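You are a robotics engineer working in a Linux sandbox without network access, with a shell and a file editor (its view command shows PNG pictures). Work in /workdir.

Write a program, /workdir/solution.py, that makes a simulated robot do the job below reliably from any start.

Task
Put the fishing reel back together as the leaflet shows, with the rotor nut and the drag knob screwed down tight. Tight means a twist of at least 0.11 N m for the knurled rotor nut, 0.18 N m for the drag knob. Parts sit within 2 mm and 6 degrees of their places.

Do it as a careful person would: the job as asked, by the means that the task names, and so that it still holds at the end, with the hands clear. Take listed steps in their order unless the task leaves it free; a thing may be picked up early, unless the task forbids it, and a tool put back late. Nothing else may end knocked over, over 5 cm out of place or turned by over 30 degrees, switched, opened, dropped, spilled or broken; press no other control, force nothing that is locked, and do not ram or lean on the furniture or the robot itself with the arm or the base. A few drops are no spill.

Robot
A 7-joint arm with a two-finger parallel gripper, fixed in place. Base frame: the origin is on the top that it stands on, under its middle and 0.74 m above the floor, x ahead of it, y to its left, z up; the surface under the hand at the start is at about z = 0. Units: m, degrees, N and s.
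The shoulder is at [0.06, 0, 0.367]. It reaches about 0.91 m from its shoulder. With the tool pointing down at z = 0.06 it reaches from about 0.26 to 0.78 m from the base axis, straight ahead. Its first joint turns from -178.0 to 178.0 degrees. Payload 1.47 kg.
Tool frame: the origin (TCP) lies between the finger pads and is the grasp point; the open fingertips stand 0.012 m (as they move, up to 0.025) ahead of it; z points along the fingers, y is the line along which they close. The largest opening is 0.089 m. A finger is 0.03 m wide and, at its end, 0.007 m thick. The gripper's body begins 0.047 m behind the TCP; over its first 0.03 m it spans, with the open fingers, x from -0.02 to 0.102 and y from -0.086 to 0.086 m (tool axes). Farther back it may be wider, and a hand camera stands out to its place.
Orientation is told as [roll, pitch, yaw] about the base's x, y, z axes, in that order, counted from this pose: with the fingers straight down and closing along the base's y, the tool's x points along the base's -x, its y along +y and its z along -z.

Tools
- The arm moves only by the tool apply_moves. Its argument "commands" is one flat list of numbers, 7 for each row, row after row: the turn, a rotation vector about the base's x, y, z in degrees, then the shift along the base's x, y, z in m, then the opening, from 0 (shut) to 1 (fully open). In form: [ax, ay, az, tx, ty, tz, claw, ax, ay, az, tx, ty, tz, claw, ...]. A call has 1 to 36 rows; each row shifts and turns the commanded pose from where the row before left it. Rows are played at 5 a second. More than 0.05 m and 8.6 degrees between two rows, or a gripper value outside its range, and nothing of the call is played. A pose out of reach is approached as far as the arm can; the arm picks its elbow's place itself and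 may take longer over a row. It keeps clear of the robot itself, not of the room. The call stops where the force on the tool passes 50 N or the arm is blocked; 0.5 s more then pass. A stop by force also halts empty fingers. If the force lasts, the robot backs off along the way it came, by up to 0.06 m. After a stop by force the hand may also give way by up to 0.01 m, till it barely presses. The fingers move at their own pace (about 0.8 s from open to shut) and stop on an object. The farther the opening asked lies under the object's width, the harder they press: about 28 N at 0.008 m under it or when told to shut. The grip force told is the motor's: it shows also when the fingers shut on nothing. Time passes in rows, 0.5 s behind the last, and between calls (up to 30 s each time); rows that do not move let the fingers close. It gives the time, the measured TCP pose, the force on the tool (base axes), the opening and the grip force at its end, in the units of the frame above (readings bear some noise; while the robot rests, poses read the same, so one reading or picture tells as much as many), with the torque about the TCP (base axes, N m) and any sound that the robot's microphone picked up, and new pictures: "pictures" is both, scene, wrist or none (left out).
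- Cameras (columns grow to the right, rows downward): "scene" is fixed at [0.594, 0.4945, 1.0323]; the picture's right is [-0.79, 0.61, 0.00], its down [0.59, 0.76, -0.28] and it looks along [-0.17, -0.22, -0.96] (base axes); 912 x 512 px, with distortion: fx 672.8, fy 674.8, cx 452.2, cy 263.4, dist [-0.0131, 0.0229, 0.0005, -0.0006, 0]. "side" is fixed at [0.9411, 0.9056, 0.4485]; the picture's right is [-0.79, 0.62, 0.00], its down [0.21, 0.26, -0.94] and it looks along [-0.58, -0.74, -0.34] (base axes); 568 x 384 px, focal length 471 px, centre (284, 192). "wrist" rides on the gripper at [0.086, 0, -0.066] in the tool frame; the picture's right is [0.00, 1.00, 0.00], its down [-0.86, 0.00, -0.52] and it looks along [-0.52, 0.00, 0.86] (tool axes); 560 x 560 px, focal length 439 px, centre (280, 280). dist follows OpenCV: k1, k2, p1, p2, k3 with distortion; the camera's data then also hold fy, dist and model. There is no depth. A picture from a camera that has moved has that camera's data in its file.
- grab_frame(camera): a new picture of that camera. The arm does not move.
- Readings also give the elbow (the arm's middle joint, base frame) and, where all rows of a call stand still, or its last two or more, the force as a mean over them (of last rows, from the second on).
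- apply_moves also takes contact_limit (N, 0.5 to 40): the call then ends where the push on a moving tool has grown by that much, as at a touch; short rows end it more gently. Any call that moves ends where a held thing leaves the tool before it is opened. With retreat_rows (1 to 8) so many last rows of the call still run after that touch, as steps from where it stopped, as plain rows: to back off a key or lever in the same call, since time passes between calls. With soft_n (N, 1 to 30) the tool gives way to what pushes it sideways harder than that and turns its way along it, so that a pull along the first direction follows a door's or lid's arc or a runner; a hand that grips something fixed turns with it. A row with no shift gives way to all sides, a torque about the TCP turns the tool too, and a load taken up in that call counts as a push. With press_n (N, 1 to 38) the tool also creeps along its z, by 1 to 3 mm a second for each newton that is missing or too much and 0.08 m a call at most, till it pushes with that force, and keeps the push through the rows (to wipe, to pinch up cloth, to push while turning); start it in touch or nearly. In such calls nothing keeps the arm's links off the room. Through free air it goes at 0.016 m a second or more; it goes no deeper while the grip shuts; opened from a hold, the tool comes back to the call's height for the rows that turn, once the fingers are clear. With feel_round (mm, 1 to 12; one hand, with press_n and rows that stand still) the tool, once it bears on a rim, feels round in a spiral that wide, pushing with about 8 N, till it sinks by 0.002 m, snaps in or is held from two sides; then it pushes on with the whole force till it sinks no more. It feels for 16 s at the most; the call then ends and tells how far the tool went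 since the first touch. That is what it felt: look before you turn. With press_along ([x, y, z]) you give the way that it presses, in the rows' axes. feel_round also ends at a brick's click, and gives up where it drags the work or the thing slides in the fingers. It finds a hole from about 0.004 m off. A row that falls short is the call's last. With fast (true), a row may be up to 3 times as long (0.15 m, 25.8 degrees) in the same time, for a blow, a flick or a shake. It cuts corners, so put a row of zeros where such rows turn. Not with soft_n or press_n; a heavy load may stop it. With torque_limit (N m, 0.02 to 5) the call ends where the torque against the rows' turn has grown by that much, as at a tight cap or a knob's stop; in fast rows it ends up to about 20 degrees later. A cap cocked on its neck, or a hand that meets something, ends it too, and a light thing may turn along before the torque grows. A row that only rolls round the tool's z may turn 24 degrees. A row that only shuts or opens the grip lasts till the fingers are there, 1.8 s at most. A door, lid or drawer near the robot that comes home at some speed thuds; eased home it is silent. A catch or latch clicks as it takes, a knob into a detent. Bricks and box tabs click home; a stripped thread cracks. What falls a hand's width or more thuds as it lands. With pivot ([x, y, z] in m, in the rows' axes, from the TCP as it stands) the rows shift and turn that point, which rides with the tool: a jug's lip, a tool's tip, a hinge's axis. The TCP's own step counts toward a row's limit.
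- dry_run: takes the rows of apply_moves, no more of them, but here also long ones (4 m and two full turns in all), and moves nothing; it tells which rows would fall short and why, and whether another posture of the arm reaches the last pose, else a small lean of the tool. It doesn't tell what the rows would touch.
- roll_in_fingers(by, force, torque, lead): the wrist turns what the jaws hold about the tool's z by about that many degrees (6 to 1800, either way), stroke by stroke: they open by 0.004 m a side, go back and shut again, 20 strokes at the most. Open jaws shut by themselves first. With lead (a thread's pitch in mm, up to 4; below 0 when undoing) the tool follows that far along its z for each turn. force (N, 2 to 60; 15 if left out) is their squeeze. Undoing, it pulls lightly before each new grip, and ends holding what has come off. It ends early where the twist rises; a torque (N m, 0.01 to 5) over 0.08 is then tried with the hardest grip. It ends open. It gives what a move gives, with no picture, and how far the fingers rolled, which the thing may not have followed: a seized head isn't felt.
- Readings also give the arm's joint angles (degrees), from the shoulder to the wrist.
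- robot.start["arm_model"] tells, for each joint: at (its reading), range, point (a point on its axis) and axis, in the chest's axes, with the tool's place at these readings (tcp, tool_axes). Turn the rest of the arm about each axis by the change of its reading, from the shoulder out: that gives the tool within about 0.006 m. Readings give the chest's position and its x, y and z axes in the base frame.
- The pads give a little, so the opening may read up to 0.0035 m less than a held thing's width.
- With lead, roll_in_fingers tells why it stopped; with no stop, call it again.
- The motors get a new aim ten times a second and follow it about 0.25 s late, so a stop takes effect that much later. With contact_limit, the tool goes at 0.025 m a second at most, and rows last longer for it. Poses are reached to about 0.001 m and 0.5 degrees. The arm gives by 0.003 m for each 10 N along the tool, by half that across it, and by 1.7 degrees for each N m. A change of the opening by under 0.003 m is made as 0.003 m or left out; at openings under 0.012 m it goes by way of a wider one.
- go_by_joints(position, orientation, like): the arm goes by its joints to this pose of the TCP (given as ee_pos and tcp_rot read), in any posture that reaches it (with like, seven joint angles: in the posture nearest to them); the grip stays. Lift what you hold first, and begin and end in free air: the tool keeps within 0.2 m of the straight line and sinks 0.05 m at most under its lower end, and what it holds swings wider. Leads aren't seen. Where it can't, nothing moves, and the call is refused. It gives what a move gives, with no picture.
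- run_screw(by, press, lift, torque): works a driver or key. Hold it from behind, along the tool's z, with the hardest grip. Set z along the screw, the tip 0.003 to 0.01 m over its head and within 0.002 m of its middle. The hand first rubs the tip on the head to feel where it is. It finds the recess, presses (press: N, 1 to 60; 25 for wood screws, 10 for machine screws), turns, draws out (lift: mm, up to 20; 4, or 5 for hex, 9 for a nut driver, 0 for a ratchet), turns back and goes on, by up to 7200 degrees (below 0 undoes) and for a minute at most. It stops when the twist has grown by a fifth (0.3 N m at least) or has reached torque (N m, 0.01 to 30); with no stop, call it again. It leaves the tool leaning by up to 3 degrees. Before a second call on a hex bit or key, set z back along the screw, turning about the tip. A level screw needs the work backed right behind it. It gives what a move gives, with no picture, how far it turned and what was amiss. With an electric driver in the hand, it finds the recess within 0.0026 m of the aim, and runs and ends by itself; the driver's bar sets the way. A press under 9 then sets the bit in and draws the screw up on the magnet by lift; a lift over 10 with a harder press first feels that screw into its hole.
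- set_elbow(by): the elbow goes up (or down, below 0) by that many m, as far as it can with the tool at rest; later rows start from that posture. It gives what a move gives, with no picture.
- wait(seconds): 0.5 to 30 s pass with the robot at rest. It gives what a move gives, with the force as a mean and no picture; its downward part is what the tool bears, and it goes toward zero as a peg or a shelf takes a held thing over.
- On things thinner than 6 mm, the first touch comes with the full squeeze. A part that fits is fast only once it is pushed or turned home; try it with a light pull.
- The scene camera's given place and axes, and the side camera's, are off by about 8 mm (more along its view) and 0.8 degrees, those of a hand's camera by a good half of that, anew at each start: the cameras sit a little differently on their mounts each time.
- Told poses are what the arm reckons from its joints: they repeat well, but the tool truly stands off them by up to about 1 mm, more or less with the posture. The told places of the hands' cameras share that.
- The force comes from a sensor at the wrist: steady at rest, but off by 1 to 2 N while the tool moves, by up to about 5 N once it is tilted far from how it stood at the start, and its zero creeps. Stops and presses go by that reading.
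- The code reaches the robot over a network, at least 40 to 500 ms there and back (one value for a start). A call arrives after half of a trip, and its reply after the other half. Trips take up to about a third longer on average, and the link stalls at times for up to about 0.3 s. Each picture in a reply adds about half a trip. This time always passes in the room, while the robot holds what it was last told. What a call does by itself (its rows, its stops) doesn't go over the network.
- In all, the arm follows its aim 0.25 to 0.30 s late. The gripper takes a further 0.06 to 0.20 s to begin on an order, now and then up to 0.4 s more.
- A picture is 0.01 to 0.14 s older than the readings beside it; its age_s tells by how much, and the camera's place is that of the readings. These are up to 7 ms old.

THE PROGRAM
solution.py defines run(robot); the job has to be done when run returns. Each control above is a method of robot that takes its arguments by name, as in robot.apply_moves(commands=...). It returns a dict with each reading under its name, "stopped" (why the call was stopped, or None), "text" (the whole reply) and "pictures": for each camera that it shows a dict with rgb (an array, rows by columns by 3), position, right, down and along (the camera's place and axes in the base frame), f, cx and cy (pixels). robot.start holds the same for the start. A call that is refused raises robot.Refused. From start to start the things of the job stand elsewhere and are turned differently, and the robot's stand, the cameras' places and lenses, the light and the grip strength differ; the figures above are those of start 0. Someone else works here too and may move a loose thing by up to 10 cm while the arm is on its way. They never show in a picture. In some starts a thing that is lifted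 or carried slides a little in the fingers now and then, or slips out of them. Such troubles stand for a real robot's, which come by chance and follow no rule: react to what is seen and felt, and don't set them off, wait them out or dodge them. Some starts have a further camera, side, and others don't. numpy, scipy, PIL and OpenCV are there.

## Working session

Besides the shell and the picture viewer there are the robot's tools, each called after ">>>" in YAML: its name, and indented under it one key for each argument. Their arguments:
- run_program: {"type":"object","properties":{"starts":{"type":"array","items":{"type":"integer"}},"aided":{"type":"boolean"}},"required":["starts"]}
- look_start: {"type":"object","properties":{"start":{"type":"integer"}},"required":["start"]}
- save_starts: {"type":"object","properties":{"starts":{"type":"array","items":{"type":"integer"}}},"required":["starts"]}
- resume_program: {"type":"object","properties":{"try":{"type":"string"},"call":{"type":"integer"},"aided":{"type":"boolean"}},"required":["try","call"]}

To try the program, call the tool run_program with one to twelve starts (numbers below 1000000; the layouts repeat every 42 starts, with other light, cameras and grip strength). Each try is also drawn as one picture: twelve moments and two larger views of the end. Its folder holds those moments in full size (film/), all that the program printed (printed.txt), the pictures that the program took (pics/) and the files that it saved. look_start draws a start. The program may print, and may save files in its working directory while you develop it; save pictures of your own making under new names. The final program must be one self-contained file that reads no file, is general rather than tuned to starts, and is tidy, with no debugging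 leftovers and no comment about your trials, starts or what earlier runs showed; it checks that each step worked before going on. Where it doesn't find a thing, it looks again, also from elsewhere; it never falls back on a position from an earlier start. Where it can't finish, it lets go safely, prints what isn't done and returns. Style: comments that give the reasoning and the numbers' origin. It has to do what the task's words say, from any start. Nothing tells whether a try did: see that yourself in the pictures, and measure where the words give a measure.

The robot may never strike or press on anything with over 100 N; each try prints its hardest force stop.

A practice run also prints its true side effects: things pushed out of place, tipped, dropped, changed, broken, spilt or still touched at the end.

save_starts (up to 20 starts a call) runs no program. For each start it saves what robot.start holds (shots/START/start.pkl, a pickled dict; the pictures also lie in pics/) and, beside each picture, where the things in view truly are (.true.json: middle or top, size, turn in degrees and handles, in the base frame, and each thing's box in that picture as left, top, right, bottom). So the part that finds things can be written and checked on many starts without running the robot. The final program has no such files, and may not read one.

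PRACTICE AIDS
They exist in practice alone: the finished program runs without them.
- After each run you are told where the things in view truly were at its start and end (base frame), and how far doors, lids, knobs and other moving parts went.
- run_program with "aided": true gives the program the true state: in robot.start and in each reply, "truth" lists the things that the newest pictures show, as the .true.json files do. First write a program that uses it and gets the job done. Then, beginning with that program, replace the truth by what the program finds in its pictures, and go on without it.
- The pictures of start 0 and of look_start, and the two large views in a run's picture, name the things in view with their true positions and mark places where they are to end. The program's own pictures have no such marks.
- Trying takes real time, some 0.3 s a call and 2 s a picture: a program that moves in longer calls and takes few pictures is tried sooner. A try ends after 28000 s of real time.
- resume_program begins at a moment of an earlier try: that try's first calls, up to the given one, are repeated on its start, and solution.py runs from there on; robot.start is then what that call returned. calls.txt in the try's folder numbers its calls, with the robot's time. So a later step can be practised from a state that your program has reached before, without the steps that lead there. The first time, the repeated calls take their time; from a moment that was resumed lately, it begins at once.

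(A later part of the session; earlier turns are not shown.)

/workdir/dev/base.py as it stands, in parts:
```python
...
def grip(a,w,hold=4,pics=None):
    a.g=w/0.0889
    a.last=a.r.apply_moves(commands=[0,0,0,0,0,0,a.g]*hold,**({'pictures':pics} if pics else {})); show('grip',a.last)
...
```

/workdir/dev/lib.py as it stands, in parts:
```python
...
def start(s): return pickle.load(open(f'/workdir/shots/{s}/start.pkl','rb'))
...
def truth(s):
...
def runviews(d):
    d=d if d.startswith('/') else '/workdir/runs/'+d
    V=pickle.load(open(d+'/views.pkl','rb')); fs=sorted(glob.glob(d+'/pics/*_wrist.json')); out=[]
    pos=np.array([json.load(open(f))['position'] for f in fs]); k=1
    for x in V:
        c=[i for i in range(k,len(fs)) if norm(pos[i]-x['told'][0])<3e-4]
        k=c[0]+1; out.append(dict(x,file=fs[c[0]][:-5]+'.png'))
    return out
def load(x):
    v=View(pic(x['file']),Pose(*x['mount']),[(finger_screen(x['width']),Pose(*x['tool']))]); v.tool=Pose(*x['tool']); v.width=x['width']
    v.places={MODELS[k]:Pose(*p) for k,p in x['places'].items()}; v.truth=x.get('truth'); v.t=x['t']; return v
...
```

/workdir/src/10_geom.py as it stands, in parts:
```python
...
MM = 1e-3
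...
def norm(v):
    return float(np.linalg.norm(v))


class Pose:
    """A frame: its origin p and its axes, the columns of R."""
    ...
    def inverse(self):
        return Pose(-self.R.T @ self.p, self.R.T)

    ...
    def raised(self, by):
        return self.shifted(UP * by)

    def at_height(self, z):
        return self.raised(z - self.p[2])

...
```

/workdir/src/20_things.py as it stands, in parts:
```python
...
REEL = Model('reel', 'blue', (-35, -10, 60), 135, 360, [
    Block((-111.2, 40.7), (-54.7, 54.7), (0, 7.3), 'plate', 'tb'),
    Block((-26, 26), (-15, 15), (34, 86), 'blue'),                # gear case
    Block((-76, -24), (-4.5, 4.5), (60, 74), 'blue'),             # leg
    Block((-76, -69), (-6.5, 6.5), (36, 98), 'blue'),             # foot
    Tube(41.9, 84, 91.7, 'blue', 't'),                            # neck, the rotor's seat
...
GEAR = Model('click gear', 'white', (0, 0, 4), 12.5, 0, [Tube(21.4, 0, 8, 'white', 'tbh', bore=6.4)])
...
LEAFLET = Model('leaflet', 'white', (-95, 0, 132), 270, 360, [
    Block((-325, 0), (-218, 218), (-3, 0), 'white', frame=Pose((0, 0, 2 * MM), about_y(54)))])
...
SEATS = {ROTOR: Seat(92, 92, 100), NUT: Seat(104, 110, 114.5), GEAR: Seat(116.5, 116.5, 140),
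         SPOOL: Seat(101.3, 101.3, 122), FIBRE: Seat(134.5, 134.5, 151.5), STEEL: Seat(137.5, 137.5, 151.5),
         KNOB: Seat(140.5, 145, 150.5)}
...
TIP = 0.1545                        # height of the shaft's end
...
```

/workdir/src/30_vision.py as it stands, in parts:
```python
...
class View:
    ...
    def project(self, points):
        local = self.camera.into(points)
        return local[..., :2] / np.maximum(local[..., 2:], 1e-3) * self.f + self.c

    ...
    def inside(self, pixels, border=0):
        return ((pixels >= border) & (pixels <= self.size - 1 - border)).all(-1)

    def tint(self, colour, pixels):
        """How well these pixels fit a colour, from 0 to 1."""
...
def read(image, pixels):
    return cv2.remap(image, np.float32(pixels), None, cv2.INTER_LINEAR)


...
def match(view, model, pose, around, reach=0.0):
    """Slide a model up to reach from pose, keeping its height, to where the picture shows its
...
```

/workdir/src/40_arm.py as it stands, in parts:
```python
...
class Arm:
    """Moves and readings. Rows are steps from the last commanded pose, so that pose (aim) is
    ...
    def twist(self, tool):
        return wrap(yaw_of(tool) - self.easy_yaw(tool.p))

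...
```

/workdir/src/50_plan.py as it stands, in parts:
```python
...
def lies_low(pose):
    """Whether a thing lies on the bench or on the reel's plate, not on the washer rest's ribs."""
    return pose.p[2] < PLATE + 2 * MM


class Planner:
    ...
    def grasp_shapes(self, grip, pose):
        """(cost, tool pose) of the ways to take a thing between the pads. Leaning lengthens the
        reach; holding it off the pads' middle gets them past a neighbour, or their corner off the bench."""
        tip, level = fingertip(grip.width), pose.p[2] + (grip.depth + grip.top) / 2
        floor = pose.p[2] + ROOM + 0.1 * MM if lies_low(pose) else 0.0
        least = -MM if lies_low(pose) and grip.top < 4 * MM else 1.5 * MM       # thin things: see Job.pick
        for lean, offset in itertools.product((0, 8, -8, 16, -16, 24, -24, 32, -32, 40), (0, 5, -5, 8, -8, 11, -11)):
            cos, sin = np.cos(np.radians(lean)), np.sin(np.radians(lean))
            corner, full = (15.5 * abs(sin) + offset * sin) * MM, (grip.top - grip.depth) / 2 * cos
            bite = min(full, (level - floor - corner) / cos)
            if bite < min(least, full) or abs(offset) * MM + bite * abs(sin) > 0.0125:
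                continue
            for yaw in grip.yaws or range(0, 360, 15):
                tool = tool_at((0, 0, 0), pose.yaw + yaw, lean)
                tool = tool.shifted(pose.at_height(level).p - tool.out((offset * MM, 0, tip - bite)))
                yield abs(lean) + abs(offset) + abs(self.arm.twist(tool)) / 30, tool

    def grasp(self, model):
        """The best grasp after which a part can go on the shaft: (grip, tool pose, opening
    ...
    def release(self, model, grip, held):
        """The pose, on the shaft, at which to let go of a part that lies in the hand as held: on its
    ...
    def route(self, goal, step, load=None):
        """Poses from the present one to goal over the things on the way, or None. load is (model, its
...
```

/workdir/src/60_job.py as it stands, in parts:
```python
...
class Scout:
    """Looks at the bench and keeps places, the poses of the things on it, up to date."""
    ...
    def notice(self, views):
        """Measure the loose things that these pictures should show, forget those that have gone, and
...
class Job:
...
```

```bash
cd /workdir && python3 - <<'EOF'
s=open('src/50_plan.py').read()
s=s.replace("""        least = -MM if lies_low(pose) and grip.top < 4 * MM else 1.5 * MM       # thin things: see Job.pick
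""","""        overlap = 0.7 * MM if lies_low(pose) and grip.top < 4 * MM else 3.2 * MM       # thin things: see Job.pick
""").replace("if bite < min(least, full) or","if (grip.top - grip.depth) / 2 + bite / cos < overlap or")
s=s.replace("yield abs(lean) + abs(offset) + abs(self.arm.twist(tool)) / 30, tool","yield abs(lean) + abs(offset) + 2 * (full - bite) / MM + abs(self.arm.twist(tool)) / 30, tool")
open('src/50_plan.py','w').write(s)
EOF
python3 dev/t6.py 1 3 35 37; cat > /tmp/a.py <<'EOF'
exec(open('/workdir/dev/lib.py').read())
class Rb: pass
for d,s in (('018_start2',2),('018_start1',1),('018_start3',3),('018_start5',5)):
    V=runviews(d); rb=Rb(); rb.start=start(s); a=Arm(rb); sc=Scout(a); W=[load(x) for x in V[:8]]
    for k in (REEL,LEAFLET): sc.places[k]=W[7].places[k]
    for w in W: w.camera=w.told@Pose(*V[7]['mount'])
    dev=lambda *a:None
    t0=time.time(); sc.notice(W[1:4]+W[:1]); T=truth(s)
    print(d,{m.name:(round(norm(sc.places[m].p-T[m].p)*1000,1) if m in sc.places else None) for m in sc.loose},time.time()-t0)
    for m in SEATS:
        if m not in sc.places: continue
        gr,t,op=sc.plan.grasp(m); h=t.inverse()@sc.places[m]; goal=sc.plan.release(m,gr,h); a.aim=t.raised(0.04); a.opening=gr.width; a.reading=dict(a.reading,gripper_width=gr.width)
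        t0=time.time(); P=sc.plan.route(goal.at_height(TIP+0.018)@h.inverse(),0.02,(m,h))
        print('  ',m.name,round(time.time()-t0,2),P and [(round(norm(((p@h).p-goal.p)[:2])*1000),round((p@h).p[2]*1000)) for p in P[::2]])
        sc.places[m]=goal.at_height(SEATS[m].home)
EOF
python3 /tmp/a.py
```

```text
1: click(r=0.78 G0 l24 o-8 g86.6 z+0) drag (r=0.21 G0 l-8 o-0 g78.3 z+1) 12.2s
3: rotor(r=0.18 G0 l-16 o0 g60.5 z+0) steel(r=0.72 G0 l8 o0 g5.9 z+13) 6.6s
35: click(r=0.19 G0 l-8 o-5 g17.0 z+0) 5.6s
37: drag (r=0.80 G0 l32 o-11 g25.5 z+1) 15.0s
018_start2 {'washer rest': 0.7, 'fibre washer': 0.9, 'steel washer': 389.8, 'spool': 0.6, 'rotor': 1.6, 'drag knob': 0.4, 'click gear': None, 'rotor nut': 1.1} 11.064348697662354
   rotor 0.16 [(118, 40), (103, 53), (88, 53), (73, 76), (58, 108), (44, 140), (29, 159), (15, 160), (0, 172)]
   rotor nut 0.16 [(140, 40), (123, 54), (107, 58), (90, 72), (74, 98), (57, 130), (41, 146), (25, 165), (8, 167), (0, 172)]
   spool 0.16 [(102, 59), (102, 97), (88, 129), (73, 149), (58, 149), (44, 162), (29, 169), (15, 169), (0, 172)]
   fibre washer 0.16 [(290, 58), (268, 58), (245, 58), (223, 58), (201, 58), (178, 58), (156, 58), (134, 58), (111, 78), (89, 110), (67, 142), (45, 162), (22, 168), (0, 172)]
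   steel washer 0.13 [(120, 40), (104, 72), (88, 104), (72, 136), (56, 159), (40, 161), (24, 167), (8, 169), (0, 172)]
   drag knob 0.24 [(363, 40), (342, 40), (320, 40), (298, 40), (276, 40), (254, 40), (232, 40), (210, 40), (188, 40), (166, 40), (144, 55), (122, 81), (100, 113), (78, 145), (55, 160), (33, 166), (11, 169), (0, 172)]
018_start1 {'washer rest': 1.5, 'fibre washer': 1.7, 'steel washer': 1.4, 'spool': 0.8, 'rotor': 2.0, 'drag knob': 1.0, 'click gear': 1.3, 'rotor nut': 0.9} 12.53155779838562
   rotor 0.18 [(179, 40), (161, 40), (142, 40), (123, 52), (104, 84), (85, 116), (66, 132), (47, 148), (28, 169), (9, 169), (0, 172)]
   rotor nut 0.15 [(210, 40), (190, 40), (170, 40), (150, 40), (130, 43), (110, 75), (90, 107), (70, 139), (50, 145), (30, 166), (10, 169), (0, 172)]
   click gear 0.18 [(349, 40), (327, 40), (306, 40), (284, 40), (262, 40), (240, 40), (218, 40), (196, 40), (175, 40), (153, 58), (131, 60), (109, 77), (87, 109), (65, 141), (44, 150), (22, 166), (0, 172)]
   spool 0.16 [(131, 43), (115, 75), (98, 107), (82, 139), (66, 147), (49, 148), (33, 167), (16, 167), (0, 172)]
   fibre washer 0.13 [(210, 58), (189, 58), (168, 58), (147, 58), (126, 61), (105, 93), (84, 125), (63, 157), (42, 162), (21, 170), (0, 172)]
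   steel washer 0.17 [(250, 58), (228, 58), (206, 58), (185, 58), (163, 58), (141, 58), (119, 73), (98, 105), (76, 137), (54, 162), (33, 168), (11, 170), (0, 172)]
   drag knob 0.17 [(227, 40), (206, 40), (185, 46), (165, 74), (144, 91), (124, 95), (103, 101), (82, 122), (62, 148), (41, 161), (21, 168), (0, 172)]
018_start3 {'washer rest': 1.3, 'fibre washer': 0.4, 'steel washer': 1.0, 'spool': 1.7, 'rotor': 1.6, 'drag knob': 1.8, 'click gear': 1.3, 'rotor nut': 1.9} 12.409481287002563
   rotor 0.19 [(125, 40), (115, 40), (104, 50), (94, 57), (83, 89), (73, 121), (63, 144), (52, 165), (42, 169), (31, 169), (21, 169), (10, 169), (0, 172)]
   rotor nut 0.17 [(302, 40), (280, 40), (259, 40), (237, 40), (215, 40), (194, 61), (172, 88), (151, 93), (129, 109), (108, 112), (86, 112), (65, 144), (43, 149), (22, 166), (0, 172)]
   click gear 0.14 [(183, 40), (164, 40), (145, 40), (125, 52), (106, 84), (87, 116), (68, 142), (48, 145), (29, 167), (10, 169), (0, 172)]
   spool 0.2 [(262, 40), (241, 40), (220, 40), (199, 40), (178, 40), (157, 40), (136, 59), (115, 91), (94, 123), (73, 148), (52, 149), (31, 169), (10, 169), (0, 173)]
   fibre washer 0.16 [(217, 58), (196, 58), (176, 58), (155, 58), (134, 58), (114, 83), (93, 115), (72, 147), (52, 162), (31, 166), (10, 169), (0, 172)]
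   steel washer 0.16 [(267, 58), (246, 58), (225, 58), (203, 58), (182, 58), (160, 58), (139, 58), (118, 84), (96, 116), (75, 148), (54, 164), (32, 167), (11, 172), (0, 172)]
   drag knob 0.16 [(164, 41), (146, 66), (127, 80), (109, 82), (91, 106), (73, 138), (55, 153), (36, 161), (18, 169), (0, 172)]
018_start5 {'washer rest': 2.1, 'fibre washer': 1.6, 'steel washer': 1.5, 'spool': 1.8, 'rotor': 0.9, 'drag knob': 2.0, 'click gear': 2.6, 'rotor nut': 1.8} 12.532459497451782
   rotor 0.16 [(127, 44), (111, 71), (95, 78), (80, 101), (64, 113), (48, 145), (32, 169), (16, 169), (0, 172)]
   rotor nut 0.13 [(95, 57), (88, 90), (75, 122), (61, 139), (47, 141), (34, 141), (20, 159), (7, 161), (0, 172)]
   click gear 0.16 [(188, 40), (170, 40), (151, 54), (132, 63), (113, 79), (94, 97), (75, 129), (57, 148), (38, 149), (19, 168), (0, 172)]
   spool 0.17 [(131, 47), (115, 79), (99, 111), (82, 143), (66, 149), (49, 150), (33, 169), (16, 169), (0, 172)]
   fibre washer 0.14 [(235, 58), (214, 58), (192, 58), (171, 58), (150, 58), (128, 62), (107, 94), (85, 126), (64, 158), (43, 162), (21, 170), (0, 172)]
   steel washer 0.16 [(282, 58), (260, 58), (238, 58), (217, 58), (195, 58), (173, 58), (152, 58), (130, 61), (108, 93), (87, 125), (65, 157), (43, 162), (22, 170), (0, 172)]
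   drag knob 0.16 [(156, 40), (138, 40), (121, 58), (104, 90), (86, 122), (69, 153), (52, 159), (35, 167), (17, 169), (0, 172)]
```

```bash
cd /workdir; cat > /tmp/a.py <<'EOF'
exec(open('/workdir/dev/lib.py').read())
class Rb: pass
d,s='018_start2',2
V=runviews(d); rb=Rb(); rb.start=start(s); a=Arm(rb); sc=Scout(a); W=[load(x) for x in V[:8]]
for k in (REEL,LEAFLET): sc.places[k]=W[7].places[k]
for w in W: w.camera=w.told@Pose(*V[7]['mount'])
T=truth(s); print(T[GEAR].p)
for w in W[:4]:
    u=w.project(T[GEAR].p+(0.007,0,0.008))
    if w.inside(u):
        w.tint('white',u[None,None]); print(u,read(w.tones,u[None,None]),read(w.rgb,u[None,None]),match(w,GEAR,T[GEAR],[],0.003)[0])
def dev(*a):
    if 'steel' in str(a[1]) : print([x.p if isinstance(x,Pose) else x for x in a])
sc.notice(W[1:4]+W[:1])
EOF
python3 /tmp/a.py
```

```text
[0.419 0.302 0.   ]
[208.2283 291.6627] [[[0.4672 0.1626 0.1156]]] [[[224.5059 214.7998 205.043 ]]] 0.9559302214849641
[111.3164 251.941 ] [[[0.4869 0.1671 0.1058]]] [[[242.4805 232.8125 220.4375]]] 0.8806577885448974
[365.7396 346.2916] [[[0.5198 0.1561 0.1151]]] [[[253.0234 243.4062 232.4141]]] 0.8153410784813228
[365.7306  62.5125] [[[0.4586 0.1612 0.096 ]]] [[[238.3438 230.7812 216.0625]]] 0.9587155199668375
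['   measure', 'steel washer', 0.6005043251000067, 0.6631578947368421, array([ 0.4159,  0.3028, -0.    ]), 0.3815626481966798]
['   measure', 'steel washer', 0.47650907984954183, 0.18085106382978725, array([0.5514, 0.3286, 0.    ]), 0.332458433270627]
['   measure', 'steel washer', 0.4228005918096679, 0.15053763440860216, array([ 0.5752,  0.3358, -0.    ]), 0.32977720181050485]
['   measure', 'steel washer', 0.5646655670291997, 0.07291666666666667, array([ 0.5497,  0.5554, -0.    ]), 0.6043671740679575]
['   measure', 'steel washer', 0.5191509929134588, 0.6808510638297872, array([ 0.4182,  0.307 , -0.    ]), 0.41537435701197034]
['   measure', 'steel washer', 0.4288093622277818, 0.25263157894736843, array([0.5788, 0.3531, 0.    ]), 0.4515396611124165]
['   measure', 'steel washer', 0.5881781533959858, 0.6413043478260869, array([ 0.4209,  0.2994, -0.    ]), 0.3200309620765194]
['   measure', 'steel washer', 0.41381807885270033, 0.22340425531914893, array([0.6159, 0.3191, 0.    ]), 0.3998514464171422]
['   measure', 'steel washer', 0.29618486954746026, 0.3157894736842105, array([ 0.6221,  0.2966, -0.    ]), 0.4014518208762176]
['   measure', 'steel washer', 0.5876349981170307, 0.7204301075268817, array([ 0.4167,  0.3033, -0.    ]), 0.5126485424770478]
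['   measure', 'steel washer', 0.32390719130079004, 0.5591397849462365, array([ 0.5509,  0.3184, -0.    ]), 0.5146785230716776]
['notice', 'steel washer', 0.6540325528219562, array([ 0.4167,  0.3033, -0.    ])]
```

```bash
cd /workdir && ls -la . src dev runs | head -100
```

```text
.:
total 104
drwxr-xr-x  8 agent agent  4096 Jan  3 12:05 .
drwxr-xr-x 22 root  root   4096 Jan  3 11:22 ..
drwxr-xr-x  2 agent agent  4096 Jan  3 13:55 dev
drwxr-xr-x  2 agent agent  4096 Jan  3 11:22 pics
drwxr-xr-x 31 agent agent  4096 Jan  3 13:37 runs
drwxr-xr-x 62 agent agent  4096 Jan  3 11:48 shots
-rw-r--r--  1 agent agent 68740 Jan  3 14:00 solution.py
drwxr-xr-x  2 agent agent  4096 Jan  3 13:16 src
drwxr-xr-x  3 agent agent  4096 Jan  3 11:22 start0

dev:
total 16972
drwxr-xr-x 2 agent agent    4096 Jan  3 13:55 .
drwxr-xr-x 8 agent agent    4096 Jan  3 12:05 ..
-rw-r--r-- 1 agent agent    6009 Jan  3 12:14 base.py
-rw-r--r-- 1 agent agent    2673 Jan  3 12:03 cal.py
-rw-r--r-- 1 agent agent    4174 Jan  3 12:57 cal14.pkl
-rw-r--r-- 1 agent agent    1900 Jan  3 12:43 col0.py
-rw-r--r-- 1 agent agent    3214 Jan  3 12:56 dims.py
-rw-r--r-- 1 agent agent    1561 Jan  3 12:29 e1.py
-rw-r--r-- 1 agent agent     898 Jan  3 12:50 e2.py
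-rw-r--r-- 1 agent agent     994 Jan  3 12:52 e3.py
-rw-r--r-- 1 agent agent    3707 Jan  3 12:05 eng.py
-rw-r--r-- 1 agent agent    1339 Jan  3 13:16 hooks.py
-rw-r--r-- 1 agent agent     187 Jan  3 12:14 last.sh
-rw-r--r-- 1 agent agent    3890 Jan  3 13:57 lib.py
-rw-r--r-- 1 agent agent     325 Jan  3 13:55 log.sh
-rw-r--r-- 1 agent agent 1288881 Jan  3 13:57 m.png
-rw-r--r-- 1 agent agent    1584 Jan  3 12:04 m1.py
-rw-r--r-- 1 agent agent 2549185 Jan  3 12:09 m2.png
-rw-r--r-- 1 agent agent     957 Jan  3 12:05 m2.py
-rw-r--r-- 1 agent agent    1886 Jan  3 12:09 m3.py
-rw-r--r-- 1 agent agent     818 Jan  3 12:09 m4.py
-rw-r--r-- 1 agent agent     170 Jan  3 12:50 mk.sh
-rw-r--r-- 1 agent agent     596 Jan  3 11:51 mont.py
-rw-r--r-- 1 agent agent    4142 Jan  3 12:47 reels.pkl
-rw-r--r-- 1 agent agent     387 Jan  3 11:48 sheet.py
-rw-r--r-- 1 agent agent 3341113 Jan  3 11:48 sheet0.png
-rw-r--r-- 1 agent agent 3295320 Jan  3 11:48 sheet12.png
-rw-r--r-- 1 agent agent 3350789 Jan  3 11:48 sheet24.png
-rw-r--r-- 1 agent agent 3400323 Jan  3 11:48 sheet36.png
-rw-r--r-- 1 agent agent     888 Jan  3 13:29 state.py
-rw-r--r-- 1 agent agent     882 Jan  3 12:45 t1.py
-rw-r--r-- 1 agent agent     958 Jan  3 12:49 t2.py
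-rw-r--r-- 1 agent agent    1340 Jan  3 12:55 t3.py
-rw-r--r-- 1 agent agent    1061 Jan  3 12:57 t4.py
-rw-r--r-- 1 agent agent     626 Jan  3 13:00 t5.py
-rw-r--r-- 1 agent agent    1405 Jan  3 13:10 t6.py
-rw-r--r-- 1 agent agent     768 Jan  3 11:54 truth.py

runs:
total 124
drwxr-xr-x 31 agent agent 4096 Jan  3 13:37 .
drwxr-xr-x  8 agent agent 4096 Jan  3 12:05 ..
drwxr-xr-x  3 agent agent 4096 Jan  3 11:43 002_start1
drwxr-xr-x  4 agent agent 4096 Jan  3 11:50 005_start0
drwxr-xr-x  4 agent agent 4096 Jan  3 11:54 006_start0
drwxr-xr-x  4 agent agent 4096 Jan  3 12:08 007_start0
drwxr-xr-x  4 agent agent 4096 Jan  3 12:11 008_start0
drwxr-xr-x  3 agent agent 4096 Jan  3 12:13 009_start0
drwxr-xr-x  4 agent agent 4096 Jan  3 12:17 010_start0
drwxr-xr-x  4 agent agent 4096 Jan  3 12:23 011_start0
drwxr-xr-x  4 agent agent 4096 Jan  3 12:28 012_start0
drwxr-xr-x  4 agent agent 4096 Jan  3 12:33 013_start0
drwxr-xr-x  4 agent agent 4096 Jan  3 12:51 014_start0
drwxr-xr-x  4 agent agent 4096 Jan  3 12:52 014_start10
drwxr-xr-x  4 agent agent 4096 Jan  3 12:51 014_start11
drwxr-xr-x  4 agent agent 4096 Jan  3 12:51 014_start18
drwxr-xr-x  4 agent agent 4096 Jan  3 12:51 014_start2
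drwxr-xr-x  4 agent agent 4096 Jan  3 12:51 014_start23
drwxr-xr-x  4 agent agent 4096 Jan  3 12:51 014_start27
drwxr-xr-x  4 agent agent 4096 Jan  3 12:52 014_start38
drwxr-xr-x  4 agent agent 4096 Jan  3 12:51 014_start39
drwxr-xr-x  4 agent agent 4096 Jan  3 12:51 014_start51
drwxr-xr-x  4 agent agent 4096 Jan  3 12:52 014_start8
drwxr-xr-x  4 agent agent 4096 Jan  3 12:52 014_start9
drwxr-xr-x  4 agent agent 4096 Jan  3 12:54 015_start0
drwxr-xr-x  4 agent agent 4096 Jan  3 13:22 016_start0
drwxr-xr-x  4 agent agent 4096 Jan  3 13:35 017_start0
drwxr-xr-x  4 agent agent 4096 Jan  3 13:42 018_start1
drwxr-xr-x  4 agent agent 4096 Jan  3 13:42 018_start2
drwxr-xr-x  4 agent agent 4096 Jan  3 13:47 018_start3
drwxr-xr-x  4 agent agent 4096 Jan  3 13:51 018_start5

src:
total 88
drwxr-xr-x 2 agent agent  4096 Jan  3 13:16 .
drwxr-xr-x 8 agent agent  4096 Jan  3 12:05 ..
-rw-r--r-- 1 agent agent  9592 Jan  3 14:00 10_geom.py
-rw-r--r-- 1 agent agent  5629 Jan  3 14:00 20_things.py
-rw-r--r-- 1 agent agent  8728 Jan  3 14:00 30_vision.py
-rw-r--r-- 1 agent agent  5907 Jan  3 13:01 35_edges.py
-rw-r--r-- 1 agent agent  9540 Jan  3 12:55 40_arm.py
-rw-r--r-- 1 agent agent  7984 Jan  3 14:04 50_plan.py
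-rw-r--r-- 1 agent agent 20080 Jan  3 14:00 60_job.py
```

```bash
cd /workdir && cat src/10_geom.py src/20_things.py
```

```text
import itertools

import cv2
import numpy as np
from scipy import ndimage
from scipy.spatial.transform import Rotation

MM = 1e-3
UP = np.array([0.0, 0.0, 1.0])
NOTHING = np.zeros((0, 3))


# ------------------------------------------------------------------ frames

def turn(rotvec):
    """Rotation matrix of a rotation vector in radians."""
    return cv2.Rodrigues(np.asarray(rotvec, float))[0]


def rotvec_of(R):
    return Rotation.from_matrix(R).as_rotvec()


def about_z(degrees):
    return turn(UP * np.radians(degrees))


def about_y(degrees):
    return turn([0.0, np.radians(degrees), 0.0])


def wrap(degrees):
    return (degrees + 180.0) % 360.0 - 180.0


def heading(v):
    return float(np.degrees(np.arctan2(v[1], v[0])))


def norm(v):
    return float(np.linalg.norm(v))


class Pose:
    """A frame: its origin p and its axes, the columns of R."""

    def __init__(self, p=(0.0, 0.0, 0.0), R=None):
        self.p = np.array(p, float)
        self.R = np.eye(3) if R is None else np.array(R, float)

    def __matmul__(self, other):
        return Pose(self.out(other.p), self.R @ other.R)

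    def inverse(self):
        return Pose(-self.R.T @ self.p, self.R.T)

    def out(self, local):
        return np.asarray(local) @ self.R.T + self.p

    def into(self, points):
        return (np.asarray(points) - self.p) @ self.R

    def shifted(self, by):
        return Pose(self.p + by, self.R)

    def raised(self, by):
        return self.shifted(UP * by)

    def at_height(self, z):
        return self.raised(z - self.p[2])

    @property
    def yaw(self):
        return heading(self.R[:, 0])

    @property
    def tilt(self):
        """Angle between the frame's z and the vertical, in degrees."""
        return float(np.degrees(np.arccos(np.clip(self.R[2, 2], -1.0, 1.0))))


def upright(p, yaw=0.0):
    return Pose(p, about_z(yaw))


# ------------------------------------------------------------------ solids
# Things are modelled as a few tubes and blocks, given in mm in the thing's
# own frame. One model serves three ends: which colour a ray meets, where the
# edges lie in a picture, and how far the hand stays away.

def slab(origin, way, low, high):
    """Stretch (t0, t1) of the rays origin + t * way between two parallel planes."""
    way = np.where(np.abs(way) < 1e-9, 1e-9, way)
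    a, b = (low - origin) / way, (high - origin) / way
    return np.minimum(a, b), np.maximum(a, b)


class Tube:
    """An upright cylinder, perhaps bored. sharp names its usable edges:
    t(op rim), b(ottom rim), h(ole's mouth), s(ides against the background)."""

    def __init__(self, diameter, z0, z1, colour, sharp='', bore=0.0, at=(0.0, 0.0)):
        self.r, self.bore = diameter * MM / 2, bore * MM / 2
        self.z0, self.z1 = z0 * MM, z1 * MM
        self.at = np.array(at, float) * MM
        self.colour, self.sharp = colour, sharp

    def within(self, eye, ways, radius):
        o, d = eye[:2] - self.at, ways[:, :2]
        a, b = (d * d).sum(1) + 1e-12, d @ o
        square = b * b - a * (o @ o - radius ** 2)
        root = np.sqrt(np.maximum(square, 0.0))
        return np.where(square > 0, (-b - root) / a, np.inf), np.where(square > 0, (-b + root) / a, -np.inf)

    def hit(self, eye, ways):
        """Where each ray first meets the solid (inf where it misses)."""
        t0, t1 = self.within(eye, ways, self.r)
        z0, z1 = slab(eye[2], ways[:, 2], self.z0, self.z1)
        t0, t1 = np.maximum(t0, z0), np.minimum(t1, z1)
        if self.bore:
            h0, h1 = self.within(eye, ways, self.bore)
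            t0 = np.where((t0 >= h0) & (t0 < h1), h1, t0)
        return np.where((t0 < t1) & (t0 > 0), t0, np.inf)

    def edges(self, eye):
        """Points on the usable edges and the edges' directions there."""
        points, ways = [NOTHING], [NOTHING]
        for key, radius, z in (('t', self.r, self.z1), ('b', self.r, self.z0), ('h', self.bore, self.z1)):
            if key in self.sharp:
                a = np.linspace(0, 2 * np.pi, int(np.clip(4 * radius / MM, 20, 64)), endpoint=False)
                points.append(np.c_[self.at + radius * np.c_[np.cos(a), np.sin(a)], np.full(len(a), z)])
                ways.append(np.c_[-np.sin(a), np.cos(a), 0 * a])
        if 's' in self.sharp:
            o = eye[:2] - self.at
            half = np.arccos(min(1.0, self.r / max(norm(o), 1e-9)))
            z = self.z0 + (self.z1 - self.z0) * np.linspace(0.15, 0.85, 10)
            for a in np.arctan2(o[1], o[0]) + np.array([-half, half]):
                points.append(np.c_[np.tile(self.at + self.r * np.array([np.cos(a), np.sin(a)]), (len(z), 1)), z])
                ways.append(np.tile(UP, (len(z), 1)))
        return np.vstack(points), np.vstack(ways)

    def corners(self):
        a = np.radians(np.arange(0, 360, 15))
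        return np.array([(*xy, z) for xy in self.at + self.r * np.c_[np.cos(a), np.sin(a)] for z in (self.z0, self.z1)])

    def distance(self, points):
        out = np.linalg.norm(points[:, :2] - self.at, axis=1) - self.r
        over = np.maximum(self.z0 - points[:, 2], points[:, 2] - self.z1)
        return np.hypot(np.maximum(out, 0), np.maximum(over, 0)) + np.minimum(np.maximum(out, over), 0)


class Block:
    """A box along the axes of frame. sharp: t(op edges), b(ottom edges), s(ide edges)."""

    def __init__(self, x, y, z, colour, sharp='', frame=Pose()):
        self.low, self.high = np.sort(np.array([x, y, z], float).T * MM, axis=0)
        self.colour, self.sharp, self.frame = colour, sharp, frame

    def hit(self, eye, ways):
        t0, t1 = slab(self.frame.into(eye), ways @ self.frame.R, self.low, self.high)
        t0, t1 = t0.max(1), t1.min(1)
        return np.where((t0 < t1) & (t0 > 0), t0, np.inf)

    def edges(self, eye):
        (x0, y0, z0), (x1, y1, z1) = self.low, self.high
        ring = [(x0, y0), (x1, y0), (x1, y1), (x0, y1), (x0, y0)]
        lines = [((*a, z), (*b, z)) for key, z in (('t', z1), ('b', z0)) if key in self.sharp
                 for a, b in zip(ring, ring[1:])]
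        lines += [((*a, z0), (*a, z1)) for a in ring[:4] if 's' in self.sharp]
        points, ways = [NOTHING], [NOTHING]
        for a, b in np.array(lines):
            part = np.linspace(0.1, 0.9, int(np.clip(norm(b - a) / (4 * MM), 4, 24)))[:, None]
            points.append(a + part * (b - a))
            ways.append(np.tile((b - a) / norm(b - a), (len(part), 1)))
        return self.frame.out(np.vstack(points)), np.vstack(ways) @ self.frame.R.T

    def corners(self):
        return self.frame.out(list(itertools.product(*zip(self.low, self.high))))

    def distance(self, points):
        points = self.frame.into(points)
        out = np.maximum(self.low - points, points - self.high)
        return np.linalg.norm(np.maximum(out, 0), axis=1) + np.minimum(out.max(1), 0)


class Rod:
    """A thin stick with round ends from a to b, or a ball. It has no usable edges."""

    def __init__(self, a, b, diameter, colour):
        self.a, self.span = np.array(a, float) * MM, np.subtract(b, a) * MM
        self.r, self.colour = diameter * MM / 2, colour

    def hit(self, eye, ways):
        to_a = self.a - eye
        start, span = to_a - ways * (ways @ to_a)[:, None], self.span - ways * (ways @ self.span)[:, None]
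        part = np.clip(-(start * span).sum(1) / ((span * span).sum(1) + 1e-12), 0, 1)[:, None]
        depth = self.r ** 2 - ((start + part * span) ** 2).sum(1)
        t = ((to_a + part * self.span) * ways).sum(1) - np.sqrt(np.maximum(depth, 0))
        return np.where((depth > 0) & (t > 0), t, np.inf)

    def edges(self, eye):
        return NOTHING, NOTHING

    def corners(self):
        return np.array([end + way * self.r for end in (self.a, self.a + self.span) for way in (*np.eye(3), *-np.eye(3))])

    def distance(self, points):
        part = np.clip((points - self.a) @ self.span / (self.span @ self.span + 1e-12), 0, 1)
        return np.linalg.norm(points - self.a - part[:, None] * self.span, axis=1) - self.r


class Model:
    """A thing's solids, the colour that gives it away, a ball round it (its middle's
    height and its radius, mm) and the turn after which it looks the same (0: round)."""

    def __init__(self, name, colour, middle, radius, period, solids):
        self.name, self.colour, self.period, self.solids = name, colour, period, solids
        self.middle, self.radius = np.array(middle, float) * MM, radius * MM
        self.corners = np.vstack([solid.corners() for solid in solids])


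def first_hit(things, eye, ways):
    """How far each unit ray goes to the nearest of things, a list of (model, pose), and the colour there."""
    nearest, colour = np.full(len(ways), np.inf), np.full(len(ways), '', 'U5')
    for model, pose in things:
        to_middle = pose.out(model.middle) - eye
        if not (np.linalg.norm(np.cross(ways, to_middle), axis=1) < model.radius).any():
            continue
        local_eye, local_ways = pose.into(eye), ways @ pose.R
        for solid in model.solids:
            t = solid.hit(local_eye, local_ways)
            colour[t < nearest] = solid.colour
            nearest = np.minimum(nearest, t)
    return nearest, colour


def gap(things, centres, radii):
    """Least distance between some balls and things."""
    least = np.inf
    for model, pose in things:
        local = pose.into(centres)
        near = np.linalg.norm(local - model.middle, axis=1) < model.radius + radii + 0.03
        if near.any():
            least = min(least, min((s.distance(local[near]) - radii[near]).min() for s in model.solids))
    return least


# ------------------------------------------------------------------ the things
# Sizes are measured from close pictures. A part's origin is the middle of its
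# underside. The reel's is the foot of its shaft, with x pointing away from the
# rod stub; the rotor's x points to its bail, so that, as the leaflet's view
# from above shows, its place has the reel's own heading.

REEL = Model('reel', 'blue', (-35, -10, 60), 135, 360, [
    Block((-111.2, 40.7), (-54.7, 54.7), (0, 7.3), 'plate', 'tb'),
    Block((-26, 26), (-15, 15), (34, 86), 'blue'),                # gear case
    Block((-76, -24), (-4.5, 4.5), (60, 74), 'blue'),             # leg
    Block((-76, -69), (-6.5, 6.5), (36, 98), 'blue'),             # foot
    Tube(41.9, 84, 91.7, 'blue', 't'),                            # neck, the rotor's seat
    Tube(10, 91.7, 116, 'gold', 's'),                             # threaded sleeve
    Tube(6, 116, 152.5, '', 's'),                                 # shaft
    Tube(3.4, 152.5, 154.2, '', 't'),                             # the flat of its chamfered tip
    Tube(25, 7.3, 30, 'wood', at=(-87.8, 0)),                     # rod stub
    Tube(25, 30, 126, 'black', at=(-87.8, 0)),
    Rod((0, -17, 58), (0, -33, 58), 12, 'black'),                 # crank
    Rod((0, -33, 58), (40, -46, 34), 6, ''),
    Rod((40, -64, 34), (40, -68, 34), 27, 'black')])

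BAIL = [(38 * np.cos(a), 37 * np.sin(a), 37) for a in np.radians(np.linspace(-80, 70, 7))]
ROTOR = Model('rotor', 'blue', (0, 0, 21), 49, 360, [
    Tube(48, 0, 12, 'blue', 'tbh', bore=10.5),
    Block((-7.5, 7.5), (33.4, 40.3), (0, 42), 'blue', 'ts'),
    Block((-7.5, 7.5), (-40.3, -33.4), (0, 42), 'blue', 'ts'),
    Block((-7.5, 7.5), (22, 33.4), (0, 7), 'blue'),
    Block((-7.5, 7.5), (-33.4, -22), (0, 7), 'blue'),
    Rod((10, 37, 37), (12, 37, 37), 8.5, 'gold')]                 # line roller
    + [Rod(a, b, 2.2, '') for a, b in zip(BAIL, BAIL[1:])])

NUT = Model('rotor nut', 'gold', (0, 0, 5.5), 12.5, 0, [Tube(20.7, 0, 11, 'gold', 'tbhs', bore=10.3)])
GEAR = Model('click gear', 'white', (0, 0, 4), 12.5, 0, [Tube(21.4, 0, 8, 'white', 'tbh', bore=6.4)])
SPOOL = Model('spool', 'gold', (0, 0, 22.5), 38, 0, [
    Tube(58, 0, 24, 'gold', 'bs'),
    Tube(52, 24, 42.5, '', bore=29.3),                            # the line, as green as the bench
    Tube(29.3, 24, 33.7, 'gold', 'h', bore=6.8),                  # floor of the recess
    Tube(30, 33.7, 42.5, 'gold', bore=29.2),
    Tube(57, 42.5, 45, 'gold', 'th', bore=29.3)])
FIBRE = Model('fibre washer', 'red', (0, 0, 1.5), 13, 0, [Tube(25, 0, 3, 'red', 'tbh', bore=7)])
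STEEL = Model('steel washer', 'steel', (0, 0, 1.5), 13, 0, [Tube(25, 0, 3, 'steel', 'tbh', bore=7)])
KNOB = Model('drag knob', 'black', (0, 0, 11), 24, 180, [
    Tube(24, 0, 7, 'black'),
    Tube(41.7, 7, 10.5, 'black', 'tb'),
    Block((-17.5, 17.5), (-4.8, 4.8), (10.5, 22), 'black', 'ts')])

# The washers lie on the two ribs of a loose wooden rest.
REST = Model('washer rest', 'wood', (0, 0, 9), 52, 180, [
    Block((-45, 45), (-22, 22), (0, 10), 'wood', 'tbs'),
    Block((20, 32), (-20, 20), (10, 18), ''),
    Block((-32, -20), (-20, 20), (10, 18), '')])
RIBS = [Pose((x * MM, 0, 18 * MM)) for x in (26, -26)]

# The leaflet leans back from its lower edge (the origin) and faces along x. It is
# 420 mm wide; the model adds what its place may be off by.
LEAFLET = Model('leaflet', 'white', (-95, 0, 132), 270, 360, [
    Block((-325, 0), (-218, 218), (-3, 0), 'white', frame=Pose((0, 0, 2 * MM), about_y(54)))])

# The bench, and the block that the arm stands on, with its foot and its pole.
BENCH = Model('bench', 'green', (0, 0, 0), 5000, 0, [Block((-3000, 3000), (-3000, 3000), (-100, 0), 'green')])
STAND = Model('stand', 'black', (0, 0, 100), 700, 0, [
    Block((-165, 140), (-140, 220), (66, 104), 'black'), Tube(240, 0, 66, ''), Tube(70, 104, 700, '', at=(-110, 170))])


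class Grip:
    """A way to hold a thing (mm). It is width across there, and that face ends at the height top;
    the fingertips go down to depth over its underside, from slack farther apart a side.
    yaws are the tool's against the thing (None: any)."""

    def __init__(self, width, top, depth, slack=5, yaws=None):
        self.width, self.top, self.depth, self.slack = width * MM, top * MM, depth * MM, slack * MM
        self.yaws = yaws


# The best grip comes first.
GRIPS = {
    ROTOR: [Grip(81.5, 42, 22, 3.7, (0, 180))],             # over both arms
    NUT: [Grip(20.5, 11, 2)],
    GEAR: [Grip(21, 8, 1.5)],
    SPOOL: [Grip(58, 45, 19)],
    FIBRE: [Grip(25, 3, -0.5)],
    STEEL: [Grip(25, 3, -0.5)],
    KNOB: [Grip(41.3, 10.5, 2), Grip(10, 22, 12.5, 8, (0, 180))]}     # by the rim, or by the bar


class Seat:
    """Heights of a part's underside on the shaft (mm): where it ends, where it comes to lie
    when it is put on, and under which it slides down there by itself."""

    def __init__(self, home, landing, engaged):
        self.home, self.landing, self.engaged = home * MM, landing * MM, engaged * MM


# In the order of the leaflet's steps 2 to 8.
SEATS = {ROTOR: Seat(92, 92, 100), NUT: Seat(104, 110, 114.5), GEAR: Seat(116.5, 116.5, 140),
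         SPOOL: Seat(101.3, 101.3, 122), FIBRE: Seat(134.5, 134.5, 151.5), STEEL: Seat(137.5, 137.5, 151.5),
         KNOB: Seat(140.5, 145, 150.5)}
TIGHT = {NUT: 0.11, KNOB: 0.18}     # N m, as the task asks
PLATE = 7.3 * MM                    # height of the reel's base plate
TIP = 0.1545                        # height of the shaft's end
PITCH = {NUT: 1 * MM, KNOB: 0.8 * MM}
LET_GO = 3.5 * MM                   # how far each finger goes back to let go
```

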